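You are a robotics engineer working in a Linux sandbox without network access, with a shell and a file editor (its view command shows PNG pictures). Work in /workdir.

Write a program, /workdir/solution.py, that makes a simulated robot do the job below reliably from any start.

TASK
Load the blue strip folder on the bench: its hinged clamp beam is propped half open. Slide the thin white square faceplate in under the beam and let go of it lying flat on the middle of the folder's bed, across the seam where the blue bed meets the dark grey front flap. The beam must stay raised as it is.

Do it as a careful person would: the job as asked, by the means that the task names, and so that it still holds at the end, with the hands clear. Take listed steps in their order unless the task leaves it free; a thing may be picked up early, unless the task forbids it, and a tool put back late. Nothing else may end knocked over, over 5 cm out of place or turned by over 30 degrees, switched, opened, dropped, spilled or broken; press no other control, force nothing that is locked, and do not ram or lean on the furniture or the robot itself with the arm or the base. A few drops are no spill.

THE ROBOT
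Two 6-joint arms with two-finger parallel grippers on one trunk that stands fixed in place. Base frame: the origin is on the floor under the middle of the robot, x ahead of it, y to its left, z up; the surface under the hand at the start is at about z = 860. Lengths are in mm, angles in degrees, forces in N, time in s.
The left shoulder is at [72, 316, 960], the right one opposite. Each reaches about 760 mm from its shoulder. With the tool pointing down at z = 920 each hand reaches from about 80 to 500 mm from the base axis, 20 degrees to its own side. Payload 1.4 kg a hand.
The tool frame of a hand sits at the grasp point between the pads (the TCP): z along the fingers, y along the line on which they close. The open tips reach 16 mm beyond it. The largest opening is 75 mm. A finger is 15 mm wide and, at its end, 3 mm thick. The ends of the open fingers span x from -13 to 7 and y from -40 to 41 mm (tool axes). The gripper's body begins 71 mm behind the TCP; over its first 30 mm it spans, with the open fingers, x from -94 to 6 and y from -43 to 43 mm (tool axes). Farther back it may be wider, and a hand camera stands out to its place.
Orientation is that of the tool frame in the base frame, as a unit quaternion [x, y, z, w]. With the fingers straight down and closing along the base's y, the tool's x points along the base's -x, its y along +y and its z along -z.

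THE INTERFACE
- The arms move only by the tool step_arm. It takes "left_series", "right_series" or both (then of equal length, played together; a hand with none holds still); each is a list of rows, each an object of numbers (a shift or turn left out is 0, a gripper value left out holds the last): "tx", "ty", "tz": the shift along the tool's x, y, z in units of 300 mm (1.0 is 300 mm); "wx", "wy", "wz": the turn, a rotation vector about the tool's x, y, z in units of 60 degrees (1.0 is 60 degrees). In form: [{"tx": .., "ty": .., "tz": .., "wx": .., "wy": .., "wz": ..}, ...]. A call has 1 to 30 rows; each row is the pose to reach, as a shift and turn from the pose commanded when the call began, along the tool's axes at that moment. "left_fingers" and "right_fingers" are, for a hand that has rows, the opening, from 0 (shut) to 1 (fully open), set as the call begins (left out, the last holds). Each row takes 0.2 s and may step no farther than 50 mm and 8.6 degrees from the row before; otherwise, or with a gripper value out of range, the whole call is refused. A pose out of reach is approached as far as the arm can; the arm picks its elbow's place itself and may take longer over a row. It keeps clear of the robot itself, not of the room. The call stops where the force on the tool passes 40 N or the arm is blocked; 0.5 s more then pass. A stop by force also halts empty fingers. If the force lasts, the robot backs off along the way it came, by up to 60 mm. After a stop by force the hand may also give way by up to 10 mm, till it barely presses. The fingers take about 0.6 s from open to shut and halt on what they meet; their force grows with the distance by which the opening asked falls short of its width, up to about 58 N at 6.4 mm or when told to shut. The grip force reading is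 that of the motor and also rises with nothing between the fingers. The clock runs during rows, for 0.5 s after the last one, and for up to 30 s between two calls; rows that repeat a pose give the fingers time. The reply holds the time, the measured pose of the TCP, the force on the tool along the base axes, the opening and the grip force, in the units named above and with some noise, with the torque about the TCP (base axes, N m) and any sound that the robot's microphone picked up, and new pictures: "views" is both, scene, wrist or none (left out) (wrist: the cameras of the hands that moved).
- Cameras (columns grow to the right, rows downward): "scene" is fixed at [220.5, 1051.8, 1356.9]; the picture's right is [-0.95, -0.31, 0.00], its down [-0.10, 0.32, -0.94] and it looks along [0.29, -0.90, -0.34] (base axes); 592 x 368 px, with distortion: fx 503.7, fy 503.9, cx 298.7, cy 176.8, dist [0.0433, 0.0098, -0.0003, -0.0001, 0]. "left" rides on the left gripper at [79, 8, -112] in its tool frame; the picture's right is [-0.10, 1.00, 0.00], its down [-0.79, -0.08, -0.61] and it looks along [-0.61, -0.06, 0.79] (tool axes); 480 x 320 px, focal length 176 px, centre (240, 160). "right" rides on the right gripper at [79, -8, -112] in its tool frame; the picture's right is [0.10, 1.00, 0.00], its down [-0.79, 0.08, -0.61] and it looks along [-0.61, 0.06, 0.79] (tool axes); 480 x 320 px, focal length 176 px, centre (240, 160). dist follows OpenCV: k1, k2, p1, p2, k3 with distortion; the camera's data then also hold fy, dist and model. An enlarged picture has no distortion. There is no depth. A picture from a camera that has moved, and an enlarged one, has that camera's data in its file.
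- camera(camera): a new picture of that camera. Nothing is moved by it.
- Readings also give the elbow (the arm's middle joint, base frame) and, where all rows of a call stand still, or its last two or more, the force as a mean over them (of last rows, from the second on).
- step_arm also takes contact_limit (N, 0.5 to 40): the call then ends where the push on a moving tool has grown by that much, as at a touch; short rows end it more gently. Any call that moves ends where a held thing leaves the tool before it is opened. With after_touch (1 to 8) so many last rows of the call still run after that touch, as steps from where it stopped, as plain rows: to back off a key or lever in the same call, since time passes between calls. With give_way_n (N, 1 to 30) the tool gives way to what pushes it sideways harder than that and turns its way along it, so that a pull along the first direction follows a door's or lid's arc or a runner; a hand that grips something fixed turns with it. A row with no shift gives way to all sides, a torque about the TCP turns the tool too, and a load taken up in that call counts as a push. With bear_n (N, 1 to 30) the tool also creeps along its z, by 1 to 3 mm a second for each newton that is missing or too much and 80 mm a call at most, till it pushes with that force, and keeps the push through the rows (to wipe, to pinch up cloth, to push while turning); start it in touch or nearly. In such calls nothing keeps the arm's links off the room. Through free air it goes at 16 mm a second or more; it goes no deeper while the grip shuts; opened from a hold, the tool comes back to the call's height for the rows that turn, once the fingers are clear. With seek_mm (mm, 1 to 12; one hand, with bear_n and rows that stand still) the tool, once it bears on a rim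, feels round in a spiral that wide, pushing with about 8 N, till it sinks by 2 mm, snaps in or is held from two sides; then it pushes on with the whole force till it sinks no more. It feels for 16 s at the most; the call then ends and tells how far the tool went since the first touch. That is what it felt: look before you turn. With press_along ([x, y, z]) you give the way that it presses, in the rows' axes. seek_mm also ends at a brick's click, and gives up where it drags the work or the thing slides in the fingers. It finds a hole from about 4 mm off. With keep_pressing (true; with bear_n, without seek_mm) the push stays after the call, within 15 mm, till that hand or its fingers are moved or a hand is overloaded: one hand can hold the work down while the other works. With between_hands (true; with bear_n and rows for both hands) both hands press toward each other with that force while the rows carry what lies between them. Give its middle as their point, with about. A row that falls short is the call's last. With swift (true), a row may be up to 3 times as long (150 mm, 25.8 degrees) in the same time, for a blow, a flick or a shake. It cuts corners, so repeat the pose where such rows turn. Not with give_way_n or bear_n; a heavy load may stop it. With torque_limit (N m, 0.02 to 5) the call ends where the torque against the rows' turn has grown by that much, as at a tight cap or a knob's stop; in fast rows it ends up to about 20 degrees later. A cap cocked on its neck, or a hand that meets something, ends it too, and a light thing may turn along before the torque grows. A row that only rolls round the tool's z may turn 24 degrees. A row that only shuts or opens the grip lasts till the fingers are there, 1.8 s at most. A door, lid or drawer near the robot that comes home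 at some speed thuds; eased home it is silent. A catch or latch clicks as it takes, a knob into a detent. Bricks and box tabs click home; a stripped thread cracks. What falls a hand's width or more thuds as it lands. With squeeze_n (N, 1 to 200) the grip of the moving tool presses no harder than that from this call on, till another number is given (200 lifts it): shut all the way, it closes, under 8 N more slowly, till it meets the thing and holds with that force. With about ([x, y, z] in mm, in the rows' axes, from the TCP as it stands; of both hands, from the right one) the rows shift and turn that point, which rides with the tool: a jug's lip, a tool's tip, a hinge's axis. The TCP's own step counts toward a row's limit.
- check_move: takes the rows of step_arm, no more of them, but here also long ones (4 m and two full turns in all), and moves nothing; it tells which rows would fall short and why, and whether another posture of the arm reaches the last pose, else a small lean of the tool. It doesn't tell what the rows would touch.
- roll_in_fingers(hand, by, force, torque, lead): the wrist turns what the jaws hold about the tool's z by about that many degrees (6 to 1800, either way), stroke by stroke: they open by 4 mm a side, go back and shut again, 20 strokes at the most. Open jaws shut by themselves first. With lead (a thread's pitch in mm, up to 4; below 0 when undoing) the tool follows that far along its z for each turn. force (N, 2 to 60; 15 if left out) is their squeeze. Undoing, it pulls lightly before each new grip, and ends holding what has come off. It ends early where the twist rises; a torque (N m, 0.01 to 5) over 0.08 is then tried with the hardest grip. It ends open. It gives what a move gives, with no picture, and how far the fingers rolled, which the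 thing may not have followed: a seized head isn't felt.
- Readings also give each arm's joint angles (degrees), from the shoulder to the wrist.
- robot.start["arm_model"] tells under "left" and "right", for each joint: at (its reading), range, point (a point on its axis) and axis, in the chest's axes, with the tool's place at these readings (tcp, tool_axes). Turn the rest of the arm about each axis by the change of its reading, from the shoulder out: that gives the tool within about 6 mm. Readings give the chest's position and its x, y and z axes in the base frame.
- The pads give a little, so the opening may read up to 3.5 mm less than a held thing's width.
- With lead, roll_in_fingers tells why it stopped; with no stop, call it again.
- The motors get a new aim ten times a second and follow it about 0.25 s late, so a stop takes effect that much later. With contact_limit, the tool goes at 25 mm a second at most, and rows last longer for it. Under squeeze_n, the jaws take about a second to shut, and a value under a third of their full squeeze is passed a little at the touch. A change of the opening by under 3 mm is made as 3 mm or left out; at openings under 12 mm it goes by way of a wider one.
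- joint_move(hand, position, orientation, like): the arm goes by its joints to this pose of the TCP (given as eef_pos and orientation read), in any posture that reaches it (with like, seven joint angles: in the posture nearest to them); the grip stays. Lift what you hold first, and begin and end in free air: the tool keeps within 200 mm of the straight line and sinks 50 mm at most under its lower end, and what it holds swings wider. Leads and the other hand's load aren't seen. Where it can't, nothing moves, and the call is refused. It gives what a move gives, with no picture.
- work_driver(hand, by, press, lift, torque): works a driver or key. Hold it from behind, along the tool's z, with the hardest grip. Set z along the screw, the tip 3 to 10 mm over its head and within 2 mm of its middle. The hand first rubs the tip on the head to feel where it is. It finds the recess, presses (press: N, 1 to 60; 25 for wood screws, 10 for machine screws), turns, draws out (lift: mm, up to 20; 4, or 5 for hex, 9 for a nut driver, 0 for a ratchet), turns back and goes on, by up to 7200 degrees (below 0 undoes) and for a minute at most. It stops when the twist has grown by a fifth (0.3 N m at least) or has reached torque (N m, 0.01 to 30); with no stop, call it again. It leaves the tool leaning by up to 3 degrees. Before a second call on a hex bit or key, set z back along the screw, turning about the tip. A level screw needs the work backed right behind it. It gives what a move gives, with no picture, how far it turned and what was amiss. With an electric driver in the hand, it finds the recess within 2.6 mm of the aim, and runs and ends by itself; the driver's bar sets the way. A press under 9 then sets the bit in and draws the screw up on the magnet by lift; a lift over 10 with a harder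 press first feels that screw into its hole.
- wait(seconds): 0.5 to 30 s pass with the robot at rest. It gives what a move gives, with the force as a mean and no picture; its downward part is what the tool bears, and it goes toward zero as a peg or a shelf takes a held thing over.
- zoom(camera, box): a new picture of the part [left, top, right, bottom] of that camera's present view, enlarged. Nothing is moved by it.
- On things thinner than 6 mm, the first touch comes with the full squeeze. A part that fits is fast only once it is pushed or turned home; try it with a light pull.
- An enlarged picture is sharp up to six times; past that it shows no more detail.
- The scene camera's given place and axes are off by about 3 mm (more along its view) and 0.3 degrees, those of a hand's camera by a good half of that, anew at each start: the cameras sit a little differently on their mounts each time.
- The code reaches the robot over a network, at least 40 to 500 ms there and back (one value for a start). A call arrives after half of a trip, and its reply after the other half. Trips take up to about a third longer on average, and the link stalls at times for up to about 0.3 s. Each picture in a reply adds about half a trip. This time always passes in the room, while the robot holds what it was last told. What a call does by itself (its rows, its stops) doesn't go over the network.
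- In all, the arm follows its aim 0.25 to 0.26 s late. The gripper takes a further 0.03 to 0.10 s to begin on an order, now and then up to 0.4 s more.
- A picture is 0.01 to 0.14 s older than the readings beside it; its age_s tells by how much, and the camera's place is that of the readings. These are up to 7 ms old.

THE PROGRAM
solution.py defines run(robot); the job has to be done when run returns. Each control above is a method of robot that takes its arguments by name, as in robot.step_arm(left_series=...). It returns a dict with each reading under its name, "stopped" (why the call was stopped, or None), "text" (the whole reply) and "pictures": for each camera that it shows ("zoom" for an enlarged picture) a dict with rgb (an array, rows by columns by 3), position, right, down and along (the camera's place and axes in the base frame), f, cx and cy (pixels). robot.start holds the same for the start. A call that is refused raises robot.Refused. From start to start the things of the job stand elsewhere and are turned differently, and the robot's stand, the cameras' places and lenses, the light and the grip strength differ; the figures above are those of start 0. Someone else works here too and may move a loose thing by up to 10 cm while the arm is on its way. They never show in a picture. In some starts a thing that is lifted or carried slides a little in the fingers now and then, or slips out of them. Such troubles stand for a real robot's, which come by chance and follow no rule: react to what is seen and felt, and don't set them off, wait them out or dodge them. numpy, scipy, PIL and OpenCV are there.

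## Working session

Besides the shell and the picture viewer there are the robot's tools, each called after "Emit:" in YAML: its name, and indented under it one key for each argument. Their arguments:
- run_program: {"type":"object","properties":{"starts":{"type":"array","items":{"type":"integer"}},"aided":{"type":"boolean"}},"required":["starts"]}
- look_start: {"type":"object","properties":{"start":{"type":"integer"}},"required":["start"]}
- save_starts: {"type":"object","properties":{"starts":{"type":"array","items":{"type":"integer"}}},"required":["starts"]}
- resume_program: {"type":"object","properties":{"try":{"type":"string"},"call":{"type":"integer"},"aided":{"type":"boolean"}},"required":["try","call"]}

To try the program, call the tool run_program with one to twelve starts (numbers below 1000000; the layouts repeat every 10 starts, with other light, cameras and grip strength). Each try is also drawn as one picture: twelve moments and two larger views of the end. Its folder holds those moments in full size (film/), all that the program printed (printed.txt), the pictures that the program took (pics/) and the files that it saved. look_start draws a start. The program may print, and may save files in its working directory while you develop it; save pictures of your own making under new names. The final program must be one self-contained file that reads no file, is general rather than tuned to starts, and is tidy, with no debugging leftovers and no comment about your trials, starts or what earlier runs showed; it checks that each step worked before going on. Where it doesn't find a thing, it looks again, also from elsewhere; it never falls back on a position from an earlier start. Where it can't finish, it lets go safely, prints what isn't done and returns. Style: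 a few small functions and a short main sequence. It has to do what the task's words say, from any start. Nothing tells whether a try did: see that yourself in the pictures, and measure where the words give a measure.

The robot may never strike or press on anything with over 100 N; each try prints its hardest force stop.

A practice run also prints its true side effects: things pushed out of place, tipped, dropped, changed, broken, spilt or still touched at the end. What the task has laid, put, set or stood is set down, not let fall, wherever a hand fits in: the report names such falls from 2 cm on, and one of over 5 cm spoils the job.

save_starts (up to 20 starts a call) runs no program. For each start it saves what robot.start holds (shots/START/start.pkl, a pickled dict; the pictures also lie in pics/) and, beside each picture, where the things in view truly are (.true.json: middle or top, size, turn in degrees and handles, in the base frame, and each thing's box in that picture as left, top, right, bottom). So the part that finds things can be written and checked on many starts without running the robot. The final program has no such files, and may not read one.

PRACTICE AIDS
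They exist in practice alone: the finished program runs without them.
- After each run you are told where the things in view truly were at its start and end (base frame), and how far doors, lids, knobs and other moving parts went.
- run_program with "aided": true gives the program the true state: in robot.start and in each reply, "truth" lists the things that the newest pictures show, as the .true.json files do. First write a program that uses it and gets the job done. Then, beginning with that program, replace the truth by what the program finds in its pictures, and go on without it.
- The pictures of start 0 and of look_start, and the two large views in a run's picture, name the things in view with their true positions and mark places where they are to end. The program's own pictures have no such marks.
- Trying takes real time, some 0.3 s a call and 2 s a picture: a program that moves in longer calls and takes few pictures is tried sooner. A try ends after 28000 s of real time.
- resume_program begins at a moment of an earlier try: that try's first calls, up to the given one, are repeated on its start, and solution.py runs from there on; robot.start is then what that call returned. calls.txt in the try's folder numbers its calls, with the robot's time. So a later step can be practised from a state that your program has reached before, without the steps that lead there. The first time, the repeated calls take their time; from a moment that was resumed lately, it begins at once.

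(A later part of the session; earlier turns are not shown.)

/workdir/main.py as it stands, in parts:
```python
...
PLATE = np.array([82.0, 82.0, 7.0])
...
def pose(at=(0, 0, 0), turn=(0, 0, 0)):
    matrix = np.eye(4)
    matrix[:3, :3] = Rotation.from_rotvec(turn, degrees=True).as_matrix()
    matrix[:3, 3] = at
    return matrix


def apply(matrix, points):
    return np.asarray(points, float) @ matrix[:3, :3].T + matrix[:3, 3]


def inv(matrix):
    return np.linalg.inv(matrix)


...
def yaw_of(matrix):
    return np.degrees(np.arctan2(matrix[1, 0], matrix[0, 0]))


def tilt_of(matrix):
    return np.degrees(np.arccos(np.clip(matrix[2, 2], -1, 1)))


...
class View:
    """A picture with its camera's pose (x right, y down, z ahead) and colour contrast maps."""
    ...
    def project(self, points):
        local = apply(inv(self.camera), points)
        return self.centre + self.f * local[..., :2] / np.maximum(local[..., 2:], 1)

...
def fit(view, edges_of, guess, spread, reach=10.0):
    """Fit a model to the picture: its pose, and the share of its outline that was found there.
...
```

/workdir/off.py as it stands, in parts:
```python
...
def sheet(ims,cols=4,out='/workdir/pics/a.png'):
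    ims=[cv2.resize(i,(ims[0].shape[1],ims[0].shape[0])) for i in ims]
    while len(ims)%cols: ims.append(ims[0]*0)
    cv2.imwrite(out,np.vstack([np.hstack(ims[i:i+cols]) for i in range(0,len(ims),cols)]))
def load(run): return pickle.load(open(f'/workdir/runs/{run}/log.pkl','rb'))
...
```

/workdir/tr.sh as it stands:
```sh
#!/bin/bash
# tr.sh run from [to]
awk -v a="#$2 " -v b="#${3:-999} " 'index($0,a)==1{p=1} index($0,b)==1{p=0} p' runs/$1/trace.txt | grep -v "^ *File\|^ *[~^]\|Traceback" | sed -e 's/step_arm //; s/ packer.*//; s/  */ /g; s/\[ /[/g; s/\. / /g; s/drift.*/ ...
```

Emit:
resume_program:
  try: "006_start10"
  call: 35
  aided: true

```text
start 10: the program ran to its end; ended at 102 s after 49 calls; force stops 0; side effects: none; picture: runs/007_start10/film.png
truly, at the start (base frame, mm): blank faceplate middle [570.0, 370.0, 899.0], turned 90.0 degrees; folder bed top [620.0, 80.0, 980.0], turned 90.0 degrees; aluminium spacer middle [360.0, -280.0, 866.0], turned -90.0 degrees; aluminium spacer middle [420.0, -280.0, 866.0], turned -90.0 degrees; aluminium spacer middle [480.0, -280.0, 866.0], turned -90.0 degrees; steel strap free end middle [369.0, 440.0, 860.0], turned to 0.0 degrees (shut 0.0, open 110.0); steel strap middle [430.0, 440.0, 860.0], turned -90.0 degrees; steel strap free end middle [369.0, 380.0, 860.0], turned to 0.0 degrees (shut 0.0, open 110.0); air punch right button middle [490.0, 640.0, 930.0], slid to -0.0 (shut 0.0, open 5.0); steel strap middle [430.0, 380.0, 860.0], turned -90.0 degrees; steel strap free end middle [369.0, 320.0, 860.0], turned to 0.0 degrees (shut 0.0, open 110.0); profile connector middle [370.0, 880.0, 871.0], turned -90.0 degrees; pillar drill chuck guard middle [467.0, -519.0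, 1059.0], turned to 0.0 degrees (shut 0.0, open 110.0); steel strap middle [430.0, 320.0, 860.0], turned -90.0 degrees; pillar drill chuck middle [520.0, -520.0, 1051.0], turned to 0.0 degrees (shut 0.0, open 360.0); air punch ram middle [540.0, 800.0, 994.0], slid to -0.0 (shut 0.0, open 37.0)
truly, at the end (base frame, mm): blank faceplate middle [622.0, 82.0, 985.0], turned 90.0 degrees; folder bed top [620.0, 80.0, 980.0], turned 90.0 degrees; aluminium spacer middle [360.0, -280.0, 866.0], turned -90.0 degrees; aluminium spacer middle [420.0, -280.0, 866.0], turned -90.0 degrees; strip folder apron middle [552.0, 80.0, 973.0], turned to -0.0 degrees (shut 0.0, open 100.0); aluminium spacer middle [480.0, -280.0, 866.0], turned -90.0 degrees; strip folder clamp lock middle [670.0, -19.0, 1027.0], turned to 90.0 degrees (shut 0.0, open 90.0); strip folder clamp beam middle [719.0, 80.0, 1045.0], turned to 46.6 degrees (shut 0.0, open 105.0); pillar drill chuck guard middle [467.0, -519.0, 1059.0], turned to 0.0 degrees (shut 0.0, open 110.0); steel strap middle [430.0, 320.0, 860.0], turned -90.0 degrees; pillar drill chuck middle [520.0, -520.0, 1051.0], turned to 0.0 degrees (shut 0.0, open 360.0); steel strap free end middle [369.0, 320.0, 860.0], turned to 0.0 degrees (shut 0.0, open 110.0); rough packer middle [570.0, 370.0, 877.0], turned -180.0 degrees; steel strap middle [430.0, 380.0, 860.0], turned -90.0 degrees; pillar drill quill middle [520.0, -520.0, 1119.0], slid to -0.0 (shut 0.0, open 65.0); steel strap free end middle [369.0, 380.0, 860.0], turned to 0.0 degrees (shut 0.0, open 110.0)
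truly, parts that move: steel strap free end turns from 0 (shut) to 110 (open) degrees: 0 at the start, 0 to 0 on the way, 0 at the end; steel strap free end turns from 0 (shut) to 110 (open) degrees: 0 at the start, 0 to 0 on the way, 0 at the end; air punch right button slides from 0 (shut) to 5 (open) mm: -0 at the start, -0 to -0 on the way, -0 at the end; steel strap free end turns from 0 (shut) to 110 (open) degrees: 0 at the start, 0 to 0 on the way, 0 at the end; pillar drill chuck guard turns from 0 (shut) to 110 (open) degrees: 0 at the start, 0 to 0 on the way, 0 at the end; pillar drill chuck turns from 0 (shut) to 360 (open) degrees: 0 at the start, 0 to 0 on the way, 0 at the end; air punch ram slides from 0 (shut) to 37 (open) mm: -0 at the start, -0 to -0 on the way, -0 at the end; strip folder apron turns from 0 (shut) to 100 (open) degrees: -0 at the start, -0 to -0 on the way, -0 at the end
cpu 2.4
```

```bash
cd /workdir && ./tr.sh 007_start10 2 | grep -v "fit \|camera" | sed 's/ q \[[^]]*\]//'
```

```text
#3 t 46.6 p [475.7, 69.3, 1097.5] w 39.8 f [1.4, -2.1, 0.6] | miss [0.8 0.6 0.9] [-0.2 0.1 -0.4]
#5 zoom TRUE [630.0, 87.0, 985.0] 96.0 1 rel [10 7 5.]
 rel [7.7 7.5 8.5] rot [-0.5 -2.1 6.3]
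#6 t 49.2 p [601.8, 81.3, 1048.3] w 0.0 f [-6.9, 2.7, -2.3] | miss [4 -1.3 5.9] [0.2 0.5 0.3]
#7 t 50.5 p [609.4, 81.2, 1031.1] w 0.0 f [-3.0, 0.9, 2.1] | miss [1.8 -7.9 1.5] [0.7 0.4 0.2]
#8 t 51.5 p [607.3, 83.4, 1021.1] w 0.0 f [-1.1, 0.4, 0.7] | miss [0.2 1.7 -1.9] [0 0.1 -0.2]
#9 t 53.2 p [611.4, 81.2, 1015.8] w 0.0 f [-0.4, -0.2, 3.4] 
 touch [12.9 4.1 10.3] rot [105 74.7 39.6]
#10 t 54.7 p [609.8, 77.3, 1016.0] w 0.0 f [5.1, -1.8, 2.4] | miss [-4.8 -1.8 -4.4] [1.1 -1.7 0 ]
#11 t 55.8 p [604.9, 73.8, 1016.8] w 0.0 f [5.5, -2.9, 0.7] | miss [0.2 -0.5 -1.2] [0.3 0.2 -0.2]
 end [5.8 -4.6 10.1] rot [108.2 68 36.2]
#12 t 57.5 p [596.8, 75.3, 1032.9] w 0.0 f [-0.3, -0.3, -2.2] 
#13 t 59.2 p [476.0, 69.0, 1097.7] w 0.0 f [3.1, -3.1, 0.8] | miss [0.4 -0.1 0.7] [-0.3 0.2 -0.3]
#15 zoom TRUE [625.0, 85.0, 985.0] 94.0 1 rel [5 5 5.]
 rel [2.6 4.8 8.2] rot [-0.5 -2.1 3.5]
#16 t 61.7 p [600.7, 87.9, 1057.5] w 0.0 f [-6.0, 2.7, -3.3] | miss [-3.3 -8.8 9.7] [1.1 -0.1 0.6]
#17 t 62.6 p [603.3, 85.1, 1046.6] w 0.0 f [-1.3, 2.4, 0.5] | miss [-1.9 -1.8 0.7] [0.5 -0.1 0.2]
#18 t 63.9 p [603.5, 82.4, 1028.5] w 0.0 f [-0.7, 1.2, 2.4] | miss [0.5 -4 0.8] [0.4 0.2 -0.1]
#19 t 64.7 p [602.9, 82.7, 1025.8] w 0.0 f [-0.1, 0.7, 0.9] | miss [0.4 -1.4 -0 ] [-0.1 0.1 -0.2]
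#20 t 66.6 p [606.7, 79.0, 1015.6] w 0.0 f [1.2, -0.2, 2.7] 
 touch [12.2 13.4 9.2] rot [103.3 77.4 41.8]
#21 t 68.5 p [605.4, 64.7, 1016.4] w 0.0 f [7.6, -3.7, 3.3] | miss [-4.7 -2 -5.3] [1.4 -1.3 -0.4]
#22 t 69.6 p [598.7, 63.1, 1016.2] w 0.0 f [6.2, -2.7, 1.6] | miss [0.2 0.8 -1 ] [-0 -0.1 -0.2]
 end [5.1 -5.8 8 ] rot [109.3 65.7 35.8]
#23 t 71.5 p [589.5, 65.9, 1033.2] w 0.0 f [0.1, 0.6, -2.9] 
#24 t 73.6 p [478.2, 71.0, 1097.0] w 0.0 f [0.8, 0.3, -2.3] | miss [-0.8 -0.5 -1.7] [-0.4 1 -0.1]
#26 zoom TRUE [616.0, 75.0, 985.0] 89.0 1 rel [-4 -5 5.]
 rel [-5.5 -4.7 8 ] rot [-0.5 -2 -0.7]
#27 t 76.1 p [588.6, 75.3, 1055.8] w 0.0 f [-7.6, 3.8, -2.4] | miss [0.1 -6.2 11.7] [0.8 -0.5 0.8]
#28 t 77.0 p [593.4, 72.7, 1044.4] w 0.0 f [-4.1, 1.3, 0.0] | miss [0.7 0.1 0.9] [0 -0 -0.1]
#29 t 78.3 p [598.0, 70.7, 1032.4] w 0.0 f [-0.7, 0.1, 1.6] | miss [1 -9.3 1.1] [1 0 0.]
#30 t 79.2 p [595.1, 73.7, 1020.1] w 0.0 f [-5.3, 3.2, -0.7] | miss [-0.9 2.9 -2.6] [-0.5 0.2 -0.3]
#31 t 80.1 p [595.1, 72.6, 1021.3] w 0.0 f [0.6, -0.5, 0.3] | miss [0.2 1.7 -2.2] [-0.3 0.3 -0.2]
#32 t 81.6 p [597.0, 71.6, 1016.0] w 0.0 f [1.6, -0.5, 2.5] 
 touch [-2.3 -6.8 10.1] rot [107.1 71.5 37.6]
#33 t 82.9 p [598.9, 73.7, 1015.6] w 0.0 f [-6.2, 3.3, 0.3] | miss [3.7 1.5 1.6] [0.1 0.3 -0.2]
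#34 t 83.8 p [604.4, 75.5, 1015.9] w 0.0 f [-2.5, 0.7, 0.4] | miss [0.1 -1.3 -2 ] [0.3 0 -0.1]
 end [5.3 -3 10.2] rot [106.5 71.9 38.2]
#35 t 85.5 p [603.0, 80.3, 1036.4] w 0.0 f [-0.7, 1.3, -2.4] 
#36 t 87.2 p [480.6, 72.6, 1096.7] w 0.0 f [0.8, 0.0, -2.3] | miss [-2.3 -1.8 -3.5] [-0 0.2 -0.2]
#38 zoom TRUE [620.0, 77.0, 985.0] 89.0 1 rel [0 -3 5.]
 rel [-2 -3.1 8 ] rot [-0.5 -2.1 -0.6]
#39 t 89.7 p [590.6, 77.3, 1057.8] w 0.0 f [-5.7, 2.2, -1.6] | miss [1.9 -10.9 10.3] [1.4 -0.4 0.9]
#40 t 90.6 p [594.3, 77.0, 1039.9] w 0.0 f [-5.4, 2.8, 0.1] | miss [0.5 3.5 -0.6] [-0.5 -0 -0.1]
#41 t 91.7 p [597.2, 76.1, 1031.1] w 0.0 f [3.5, -3.2, 1.6] | miss [0.4 -7.8 1.8] [0.3 0.1 0 ]
#42 t 92.6 p [595.6, 77.3, 1021.2] w 0.0 f [1.3, -1.3, 2.0] | miss [-0.2 1.9 -1.1] [0.2 0.1 -0.1]
#43 t 94.5 p [601.5, 74.2, 1014.2] w 0.0 f [0.9, -0.7, 3.9] 
 touch [0 -19.2 9.3] rot [99 66.3 42.2]
#44 t 96.4 p [606.5, 84.5, 1014.3] w 0.0 f [-0.1, -1.8, 1.9] | miss [5.2 -0.3 -0.6] [0.6 0.7 -0.6]
#45 t 97.4 p [608.4, 88.6, 1014.3] w 0.0 f [-2.5, -1.0, 2.1] | miss [0.7 -0.5 -0.7] [0.5 0.2 -0.5]
 end [7.4 -5.1 9.6] rot [98.7 66.1 42.9]
#46 t 99.3 p [607.0, 96.0, 1026.7] w 0.0 f [-1.1, -1.0, -2.2] 
#47 t 101.2 p [475.6, 71.6, 1098.5] w 0.0 f [1.3, -0.7, -1.8] | miss [-1.1 -0.4 1.6] [0 0.3 0.5]
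#49 zoom TRUE [622.0, 82.0, 985.0] 90.0 1 rel [2 2 5.]
 rel [0.4 2.1 8 ] rot [-0.4 -2.1 0.1]
```

```bash
cd /workdir && cat > t3.py <<'E'
from off import *
ims=[]
for r in sys.argv[1:]:
    L=load(r)
    for e in L:
        f=e.get('fits',[])
        if f and f[0]['tag']=='held_edges':
            im=e['pic']['rgb'][:,:,::-1]
            ims.append(cv2.resize(im[:,200:290],None,fx=2,fy=2,interpolation=cv2.INTER_CUBIC))
sheet(ims,6)
E
python3 t3.py 006_start{6,8,10,11,12,14}; for s in 6 8 10 11 12 14; do grep -E "^  (rel|in) |zoom TRUE" runs/006_start$s/trace.txt | sed -n 4,7p | sed 's/  */ /g' | tr '\n' '|'; echo; done;  ./tr.sh 006_start8 9 22
```

```text
 in 17.231079158239027 [-31.7 -0.2 7.7] rot [80.1 80.2 61.5]|#23 zoom TRUE [626.0, 323.0, 942.0] 91.0 17 rel [-44. 293. -38.] packer [620.0, 320.0, 877.0]|#30 zoom TRUE [628.0, 28.0, 1031.0] 90.0 32 rel [-42. -2. 51.] packer [620.0, 320.0, 877.0]| rel [-48.8 -2.9 55.3] rot [-0.3 29.8 -0.6]|
 in 17.419039836749448 [-32.6 -0.6 8. ] rot [80.2 80. 61.6]|#18 zoom TRUE [623.0, 321.0, 943.0] 90.0 15 rel [-47. 291. -37.] packer [620.0, 320.0, 877.0]|#25 zoom TRUE [623.0, 28.0, 1031.0] 91.0 31 rel [-47. -2. 51.] packer [620.0, 320.0, 877.0]| rel [-49.9 -3. 51. ] rot [-0.5 30.3 -0.1]|
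 in 17.107367645308614 [-33.7 -0.6 6.5] rot [80.1 80.1 61.3]|#18 zoom TRUE [571.0, 370.0, 946.0] 90.0 16 rel [-49. 290. -34.] packer [570.0, 370.0, 877.0]|#25 zoom TRUE [571.0, 76.0, 1028.0] 89.0 31 rel [-49. -4. 48.] packer [570.0, 370.0, 877.0]| rel [-51.5 -1.8 50.4] rot [-0.8 30.4 -0.4]|
 in 16.735429292064055 [-33.3 -0.3 5.9] rot [80.2 80.3 61.7]|#19 zoom TRUE [622.0, 320.0, 943.0] 90.0 14 rel [-48. 290. -37.] packer [620.0, 320.0, 877.0]|#25 zoom TRUE [621.0, 27.0, 1033.0] 91.0 30 rel [-49. -3. 53.] packer [620.0, 320.0, 877.0]| rel [-51.4 0.9 54.1] rot [ 0.3 30.1 0.3]|
 in 16.82423418191138 [-32.8 -0.4 6.5] rot [80.5 80.1 61.4]|#19 zoom TRUE [621.0, 321.0, 940.0] 90.0 15 rel [-49. 291. -40.] packer [620.0, 320.0, 877.0]|#25 zoom TRUE [621.0, 26.0, 1029.0] 91.0 31 rel [-49. -4. 49.] packer [620.0, 320.0, 877.0]| rel [-49.5 -4.4 51.7] rot [-0.8 30.4 0.8]|
 in 16.959737997027105 [-33.3 -0.5 8. ] rot [79.9 80. 61.7]|#20 zoom TRUE [623.0, 322.0, 944.0] 90.0 15 rel [-47. 292. -36.] packer [620.0, 320.0, 877.0]|#26 zoom TRUE [620.0, 34.0, 1033.0] 91.0 30 rel [-50. 4. 53.] packer [620.0, 320.0, 877.0]| rel [-50.5 2.7 53.2] rot [-0. 29.9 0.6]|
#9 t 11.8 p [534.4, 323.7, 914.4] w 33.9 f [-3.6, -0.2, 3.4] q [4 27 0 143 -68 94 -90.] | miss [-1.3 5.6 2.9] [-0.7 -0 -0.2]
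#10 t 12.7 p [538.5, 323.1, 919.6] w 33.9 f [-2.0, 0.1, 1.5] q [4 27 0 142 -68 94 -90.] | miss [-0.8 -0.6 0.2] [0.1 -0.2 -0.2]
#11 zoom TRUE [620.0, 320.0, 899.0] 90.0 0 rel [-50 290 -81.]
 fit plate_edges share 0.74 of 1 guesses [602.5 319.8 898.4] rot [-0.1 -0.5 -0.5] 
#12 t 14.1 p [551.3, 321.1, 920.9] w 33.9 f [-3.5, 0.4, 2.5] q [4 29 0 140 -68 94 -90.] | miss [-0.4 -2.8 -0.5] [0.8 -0.2 -0.2]
#13 t 15.4 p [572.7, 320.0, 919.5] w 33.9 f [-3.7, 0.1, 2.2] q [4 31 0 134 -64 93 -90.] | miss [0.6 -1 0.3] [0.1 0 -0.1]
 in 17.419039836749448 [-32.6 -0.6 8 ] rot [80.2 80 61.6]
#14 t 16.5 p [571.6, 320.5, 919.1] w 33.9 f [0.0, -0.3, -3.0] q [4 30 0 134 -61 93 -90.] | miss [0.2 11.2 -1.7] [-1.3 0.1 -0.2]
#15 t 17.3 p [572.4, 320.5, 928.8] w 33.9 f [-0.9, -1.0, -1.5] q [4 29 0 134 -61 93 -90.] | miss [0.2 1.7 -0 ] [-0.5 0.1 -0.2]
#16 t 18.8 p [572.7, 320.5, 929.5] w 7.8 f [-0.1, -0.3, 1.2] q [4 28 0 134 -61 93 -90.] 
#17 t 20.3 p [572.4, 321.4, 970.0] w 7.8 f [-0.7, -1.4, -4.3] q [4 20 0 132 -50 93 -90.] | miss [-0.9 4.4 -0.8] [-0.6 0 0 ]
#18 zoom TRUE [623.0, 321.0, 943.0] 90.0 15 rel [-47 291 -37.]
 fit held_edges share 0.00 of 1 guesses [608.2 320.5 941.3] rot [0 15.4 -0.5] 
 grip [41.6 0 -4.5] rot [0 0 0.]
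#19 t 22.2 p [510.9, 323.6, 1098.6] w 7.8 f [-0.3, -0.1, -4.1] q [3 -8 0 116 9 92 -90.] | miss [0.1 1 1.2] [0.3 0.3 0.3]
#20 t 25.0 p [475.5, 30.6, 1136.3] w 7.8 f [-3.3, 6.3, -4.4] q [50 17 0 78 30 132 -65.] | miss [1 -7 2.5] [1 0.3 0.1]
#21 camera TRUE [521.0, 34.0, 1105.0] 89.0 27 rel [-149 4 125.]
 fit folder_edges share 0.96 of 9 guesses [651.7 18.4 973.9] rot [-2.6 2.3 -0.4] 
```

View /workdir/pics/a.png

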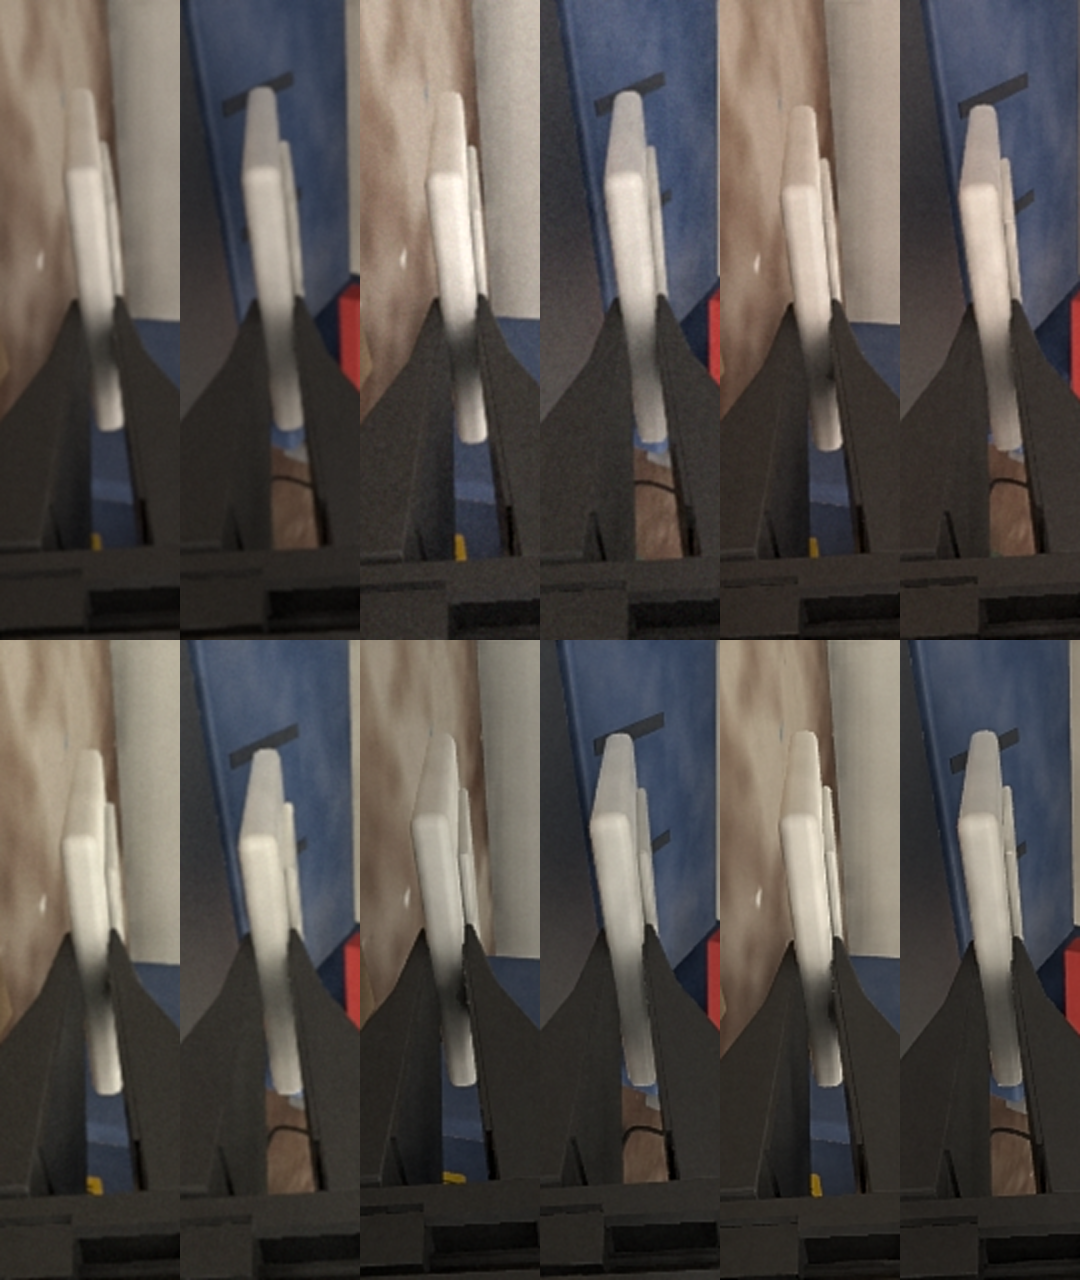

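```bash
cd /workdir && cat > t4.py <<'E'
from off import *
from scipy.optimize import least_squares
def held(view, plate, side=1):
    eye = apply(inv(plate), view.eye)[:2] @ [1, 1j]
    scan = np.arange(-62, 3, 0.1)
    rays = eye + 150 * np.exp(1j * side * np.radians(scan))
    fan = np.stack(np.broadcast_arrays(rays.real, rays.imag, np.arange(0, 8.0)[:, None]), -1)
    pixels = view.project(apply(plate, fan)) - 0.5
    white = ndimage.map_coordinates(view.maps["white"], [pixels[..., 1], pixels[..., 0]], order=1, mode="nearest")
    rise = ndimage.gaussian_filter1d(np.sort(white, 0)[-4:].mean(0), 2.5, order=1)
    far = scan[np.argmin(rise * (scan > -29))]
    near = scan[np.argmin(rise * (scan > -29) * (scan < far - 1.5))]
    other = scan[np.argmax(rise * (scan < -39))]
    marks = (PLATE[0] / 2 - 0.6) * np.array([1 + side * 1j, -1 + side * 1j, -1 - side * 1j])
    def misses(slip):
        moved = slip[0] + 1j * slip[1] + marks * np.exp(1j * np.radians(slip[2]))
        return np.r_[(side * np.angle(moved - eye, deg=True) - [far, near, other]) / 0.15, slip / 10]
    slip = least_squares(misses, np.zeros(3)).x
    return plate @ pose([*slip[:2], 0], [0, 0, slip[2]]), (far,near,other), rise, white
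import matplotlib; matplotlib.use('Agg'); import matplotlib.pyplot as plt
fig,ax=plt.subplots(12,2,figsize=(14,12)); k=0
for r in [f'005_start{s}' for s in (1,2,4,5,7,9)]+[f'006_start{s}' for s in (6,8,10,11,12,14)]:
    L=load(r); folder=None; nominal=None
    for e in L:
        f=e.get('fits',[])
        if f and f[0]['tag']=='folder_edges': folder=inv(f[0]['camera'])@f[-1]['place']; ftag=int(e['tag'])
        if f and (f[0]['tag']=='held_edges' or f[0]['tag']=='plate_edges' and len(f[0]['guesses'])==6 and e['last']['left_grip_width']<12):
            f=f[0]
            v=View(e['pic'],f['camera'])
            if nominal is None:
                nominal=inv(f['camera'])@f['guesses'][0]
                if r<'006': nominal=nominal@pose([-41,0,0])@pose([2,0,-1],[0,3,0])@pose([41,0,0])
                continue
            g=f['camera']@nominal
            P,b,rise,white=held(v,g)
            d=inv(g)@P
            rel=inv(f['camera']@folder)@P@pose([0,0,4.5]); o=e['truth']['blank faceplate']
            tr=np.subtract(o["centre"],e["truth"]["folder bed"]["top"])
            print(r,np.array(b),'slip',d[:2,3],round(yaw_of(d),1),'err',rel[:3,3]-tr,round(yaw_of(rel)-o['yaw']+90,1))
            ax[k,0].plot(np.arange(-62,3,.1),rise); ax[k,1].imshow(white,aspect='auto',cmap='gray'); k+=1
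plt.tight_layout(pad=.1); plt.savefig('pics/a.png',dpi=80)
E
python3 t4.py
```

```text
Traceback (most recent call last):
  File "/workdir/t4.py", line 20, in <module>
    import matplotlib; matplotlib.use('Agg'); import matplotlib.pyplot as plt
    ^^^^^^^^^^^^^^^^^
ModuleNotFoundError: No module named 'matplotlib'
```

```bash
cd /workdir && sed -i '/matplotlib/d; s/^fig,ax=.*/strips=[]/; s/ax\[k,0\].*/strips.append(cv2.resize(np.clip((white-3.3)*110,0,255).astype(np.uint8),(1300,50)))/; s/^plt.*/cv2.imwrite("pics\/a.png",np.vstack(strips))/' t4.py && python3 t4.py
```

```text
005_start1 [-11.4 -18.  -45.1] slip [ 5.8 -1.6] -1.0 err [-0.  -0.3 -0.4] -0.5
005_start2 [-11.2 -18.3 -45.1] slip [ 5.4 -1. ] -0.0 err [0.4 1.3 3.4] 0.3
005_start4 [-11.5 -18.7 -45.2] slip [ 6.5 -2.7] -0.1 err [1.4 0.1 1.7] -0.1
005_start5 [-10.7 -17.3 -44.2] slip [7.8 0.2] -0.2 err [-1.4  0.6 -0.1] -0.3
005_start7 [-10.7 -18.  -44.7] slip [6.5 0.1] 0.7 err [-1.5  0.3 -1.3] 0.5
005_start9 [-11.1 -17.8 -44.8] slip [ 6.6 -0.9] -0.5 err [-1.1 -0.1 -2.2] -1.3
006_start6 [-10.2 -17.3 -59.8] slip [-52.3  15.3] -4.3 err [-52.1  15.   30.2] -5.7
006_start8 [-10.7 -17.9 -60.8] slip [-54.5  14.7] -4.8 err [-50.   13.9  27.4] -6.8
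006_start10 [-11.7 -18.9 -60.3] slip [-51.5  12. ] -5.5 err [-46.8  14.7  28.3] -6.0
006_start11 [-12.1 -20.  -60.3] slip [-51.3  10.6] -5.1 err [-46.9  14.1  26.9] -6.5
006_start12 [-10.7 -17.8 -59.1] slip [-50.2  13.4] -4.5 err [-44.   12.5  27.9] -5.5
006_start14 [-10.6 -18.  -60.3] slip [-53.2  14.5] -4.5 err [-46.8  12.7  26.7] -5.5
```

```bash
cd /workdir && sed -i 's/np.arange(-62, 3, 0.1)/np.arange(-54, 3, 0.1)/' t4.py && python3 t4.py
```

```text
005_start1 [-11.4 -18.  -45.1] slip [ 5.8 -1.6] -1.0 err [-0.  -0.3 -0.4] -0.5
005_start2 [-11.2 -18.3 -45.1] slip [ 5.4 -1. ] -0.0 err [0.4 1.3 3.4] 0.3
005_start4 [-11.5 -18.7 -45.2] slip [ 6.5 -2.7] -0.1 err [1.4 0.1 1.7] -0.1
005_start5 [-10.7 -17.3 -44.2] slip [7.8 0.2] -0.2 err [-1.4  0.6 -0.1] -0.3
005_start7 [-10.7 -18.  -44.7] slip [6.5 0.1] 0.7 err [-1.5  0.3 -1.3] 0.5
005_start9 [-11.1 -17.8 -44.8] slip [ 6.6 -0.9] -0.5 err [-1.1 -0.1 -2.2] -1.3
006_start6 [-10.2 -17.3 -44.2] slip [7.  1.5] 0.9 err [-0.7  0.5  0.8] 0.3
006_start8 [-10.7 -17.9 -45.4] slip [2.4 1. ] 0.2 err [-0.9  0.  -1.2] -0.9
006_start10 [-11.7 -18.9 -46. ] slip [ 3.2 -2.2] -0.6 err [ 0.3 -0.1  0.8] -0.3
006_start11 [-12.1 -20.  -46.6] slip [ 1.7 -3.8] 0.1 err [-1.   0.1  0.3] -0.4
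006_start12 [-10.7 -17.8 -45.6] slip [0.9 1.1] -0.0 err [0.2 0.7 2.2] -0.4
006_start14 [-10.6 -18.  -45.8] slip [0.1 1.6] 0.4 err [-0.4  0.3  0.1] 0.1
```

View /workdir/pics/a.png

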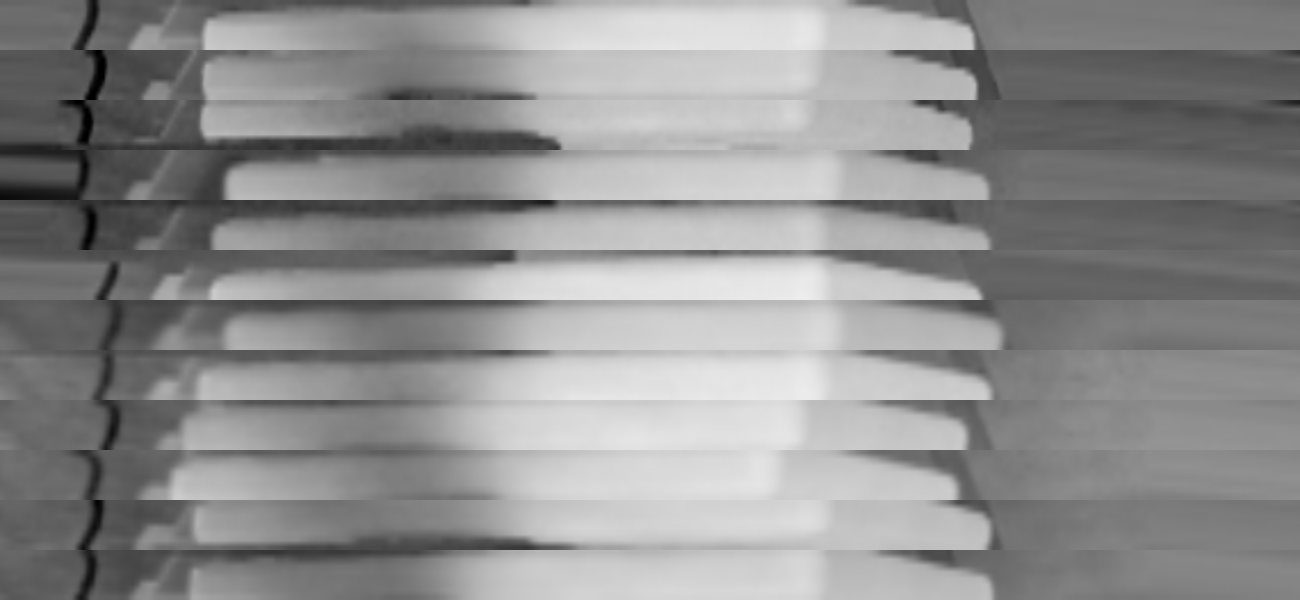

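```bash
cd /workdir && cat > t6.py <<'E'
from off import *
import glob
for r in sorted(glob.glob('runs/00[567]*')):
    L=load(r[5:]); folder=None
    for e in L:
        f=e.get('fits',[])
        if f and f[0]['tag']=='folder_edges': folder=inv(f[0]['camera'])@f[-1]['place']
        o=e['truth'].get('blank faceplate')
        if f and f[0]['tag']=='plate_edges' and o and abs(o['centre'][2]-985)<2 and f[0]['share']>.8:
            f=f[0]; v=View(e['pic'],f['camera']); v.hidden=np.unpackbits(f['hidden']).reshape(v.hidden.shape)
            F=f['camera']@folder; tr=np.subtract(o["centre"],e["truth"]["folder bed"]["top"])
            a=inv(F)@f['place']
            g=F@pose([*a[:2,3],.7],[0,0,yaw_of(a)])@pose(turn=[0,-1,0])
            P,sh=fit(v,plate_edges,g,[10,10,.1,.1,.1,10],reach=3); b=inv(F)@P
            print(r[5:],e['tag'],'free',a[:2,3]-tr[:2],round(a[2,3],1),round(tilt_of(a),1),'flat',b[:3,3]-[*tr[:2],0],round(sh,2))
E
python3 t6.py
```

```text
005_start1 40 free [-0.6  0.5] 2.7 2.3 flat [0.6 0.2 0.8] 0.55
005_start2 43 free [-1.   0.1] 2.6 2.0 flat [ 0.3 -0.3  0.8] 0.56
005_start4 42 free [-0.4 -0.5] 2.5 2.0 flat [ 0.8 -0.8  0.8] 0.55
005_start5 39 free [-1.6  0.7] 3.9 2.6 flat [0.8 0.2 0.8] 0.55
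005_start7 40 free [-1.5  0.4] 3.8 2.6 flat [ 0.8 -0.1  0.8] 0.55
005_start9 38 free [-1.   0.1] 3.2 2.2 flat [ 0.8 -0.3  0.8] 0.55
006_start10 37 free [-2.2  0.6] 3.9 2.2 flat [ 0.5 -0.1  0.8] 0.55
006_start10 48 free [-1.6  0.5] 4.0 2.2 flat [ 1.  -0.   0.8] 0.55
006_start10 59 free [-2.1  0.4] 3.9 2.2 flat [ 0.4 -0.1  0.8] 0.55
006_start11 36 free [-1.7  0.3] 3.7 2.3 flat [ 0.6 -0.3  0.8] 0.55
006_start12 38 free [-1.7  0.1] 3.6 2.0 flat [ 0.6 -0.7  0.8] 0.55
006_start14 36 free [-0.5 -0.5] 2.2 2.2 flat [ 0.3 -0.5  0.8] 0.6
006_start8 38 free [-1.   0.6] 3.4 2.4 flat [0.9 0.1 0.8] 0.55
007_start10 5 free [-2.2  0.4] 4.0 2.2 flat [ 0.6 -0.2  0.8] 0.55
007_start10 15 free [-2.2 -0.2] 3.7 2.2 flat [ 0.2 -0.8  0.8] 0.55
007_start10 26 free [-1.4  0.2] 3.5 2.1 flat [ 0.8 -0.4  0.8] 0.55
007_start10 38 free [-1.8 -0.2] 3.5 2.1 flat [ 0.3 -0.8  0.8] 0.55
007_start10 49 free [-1.4  0.1] 3.5 2.2 flat [ 0.7 -0.5  0.8] 0.55
```

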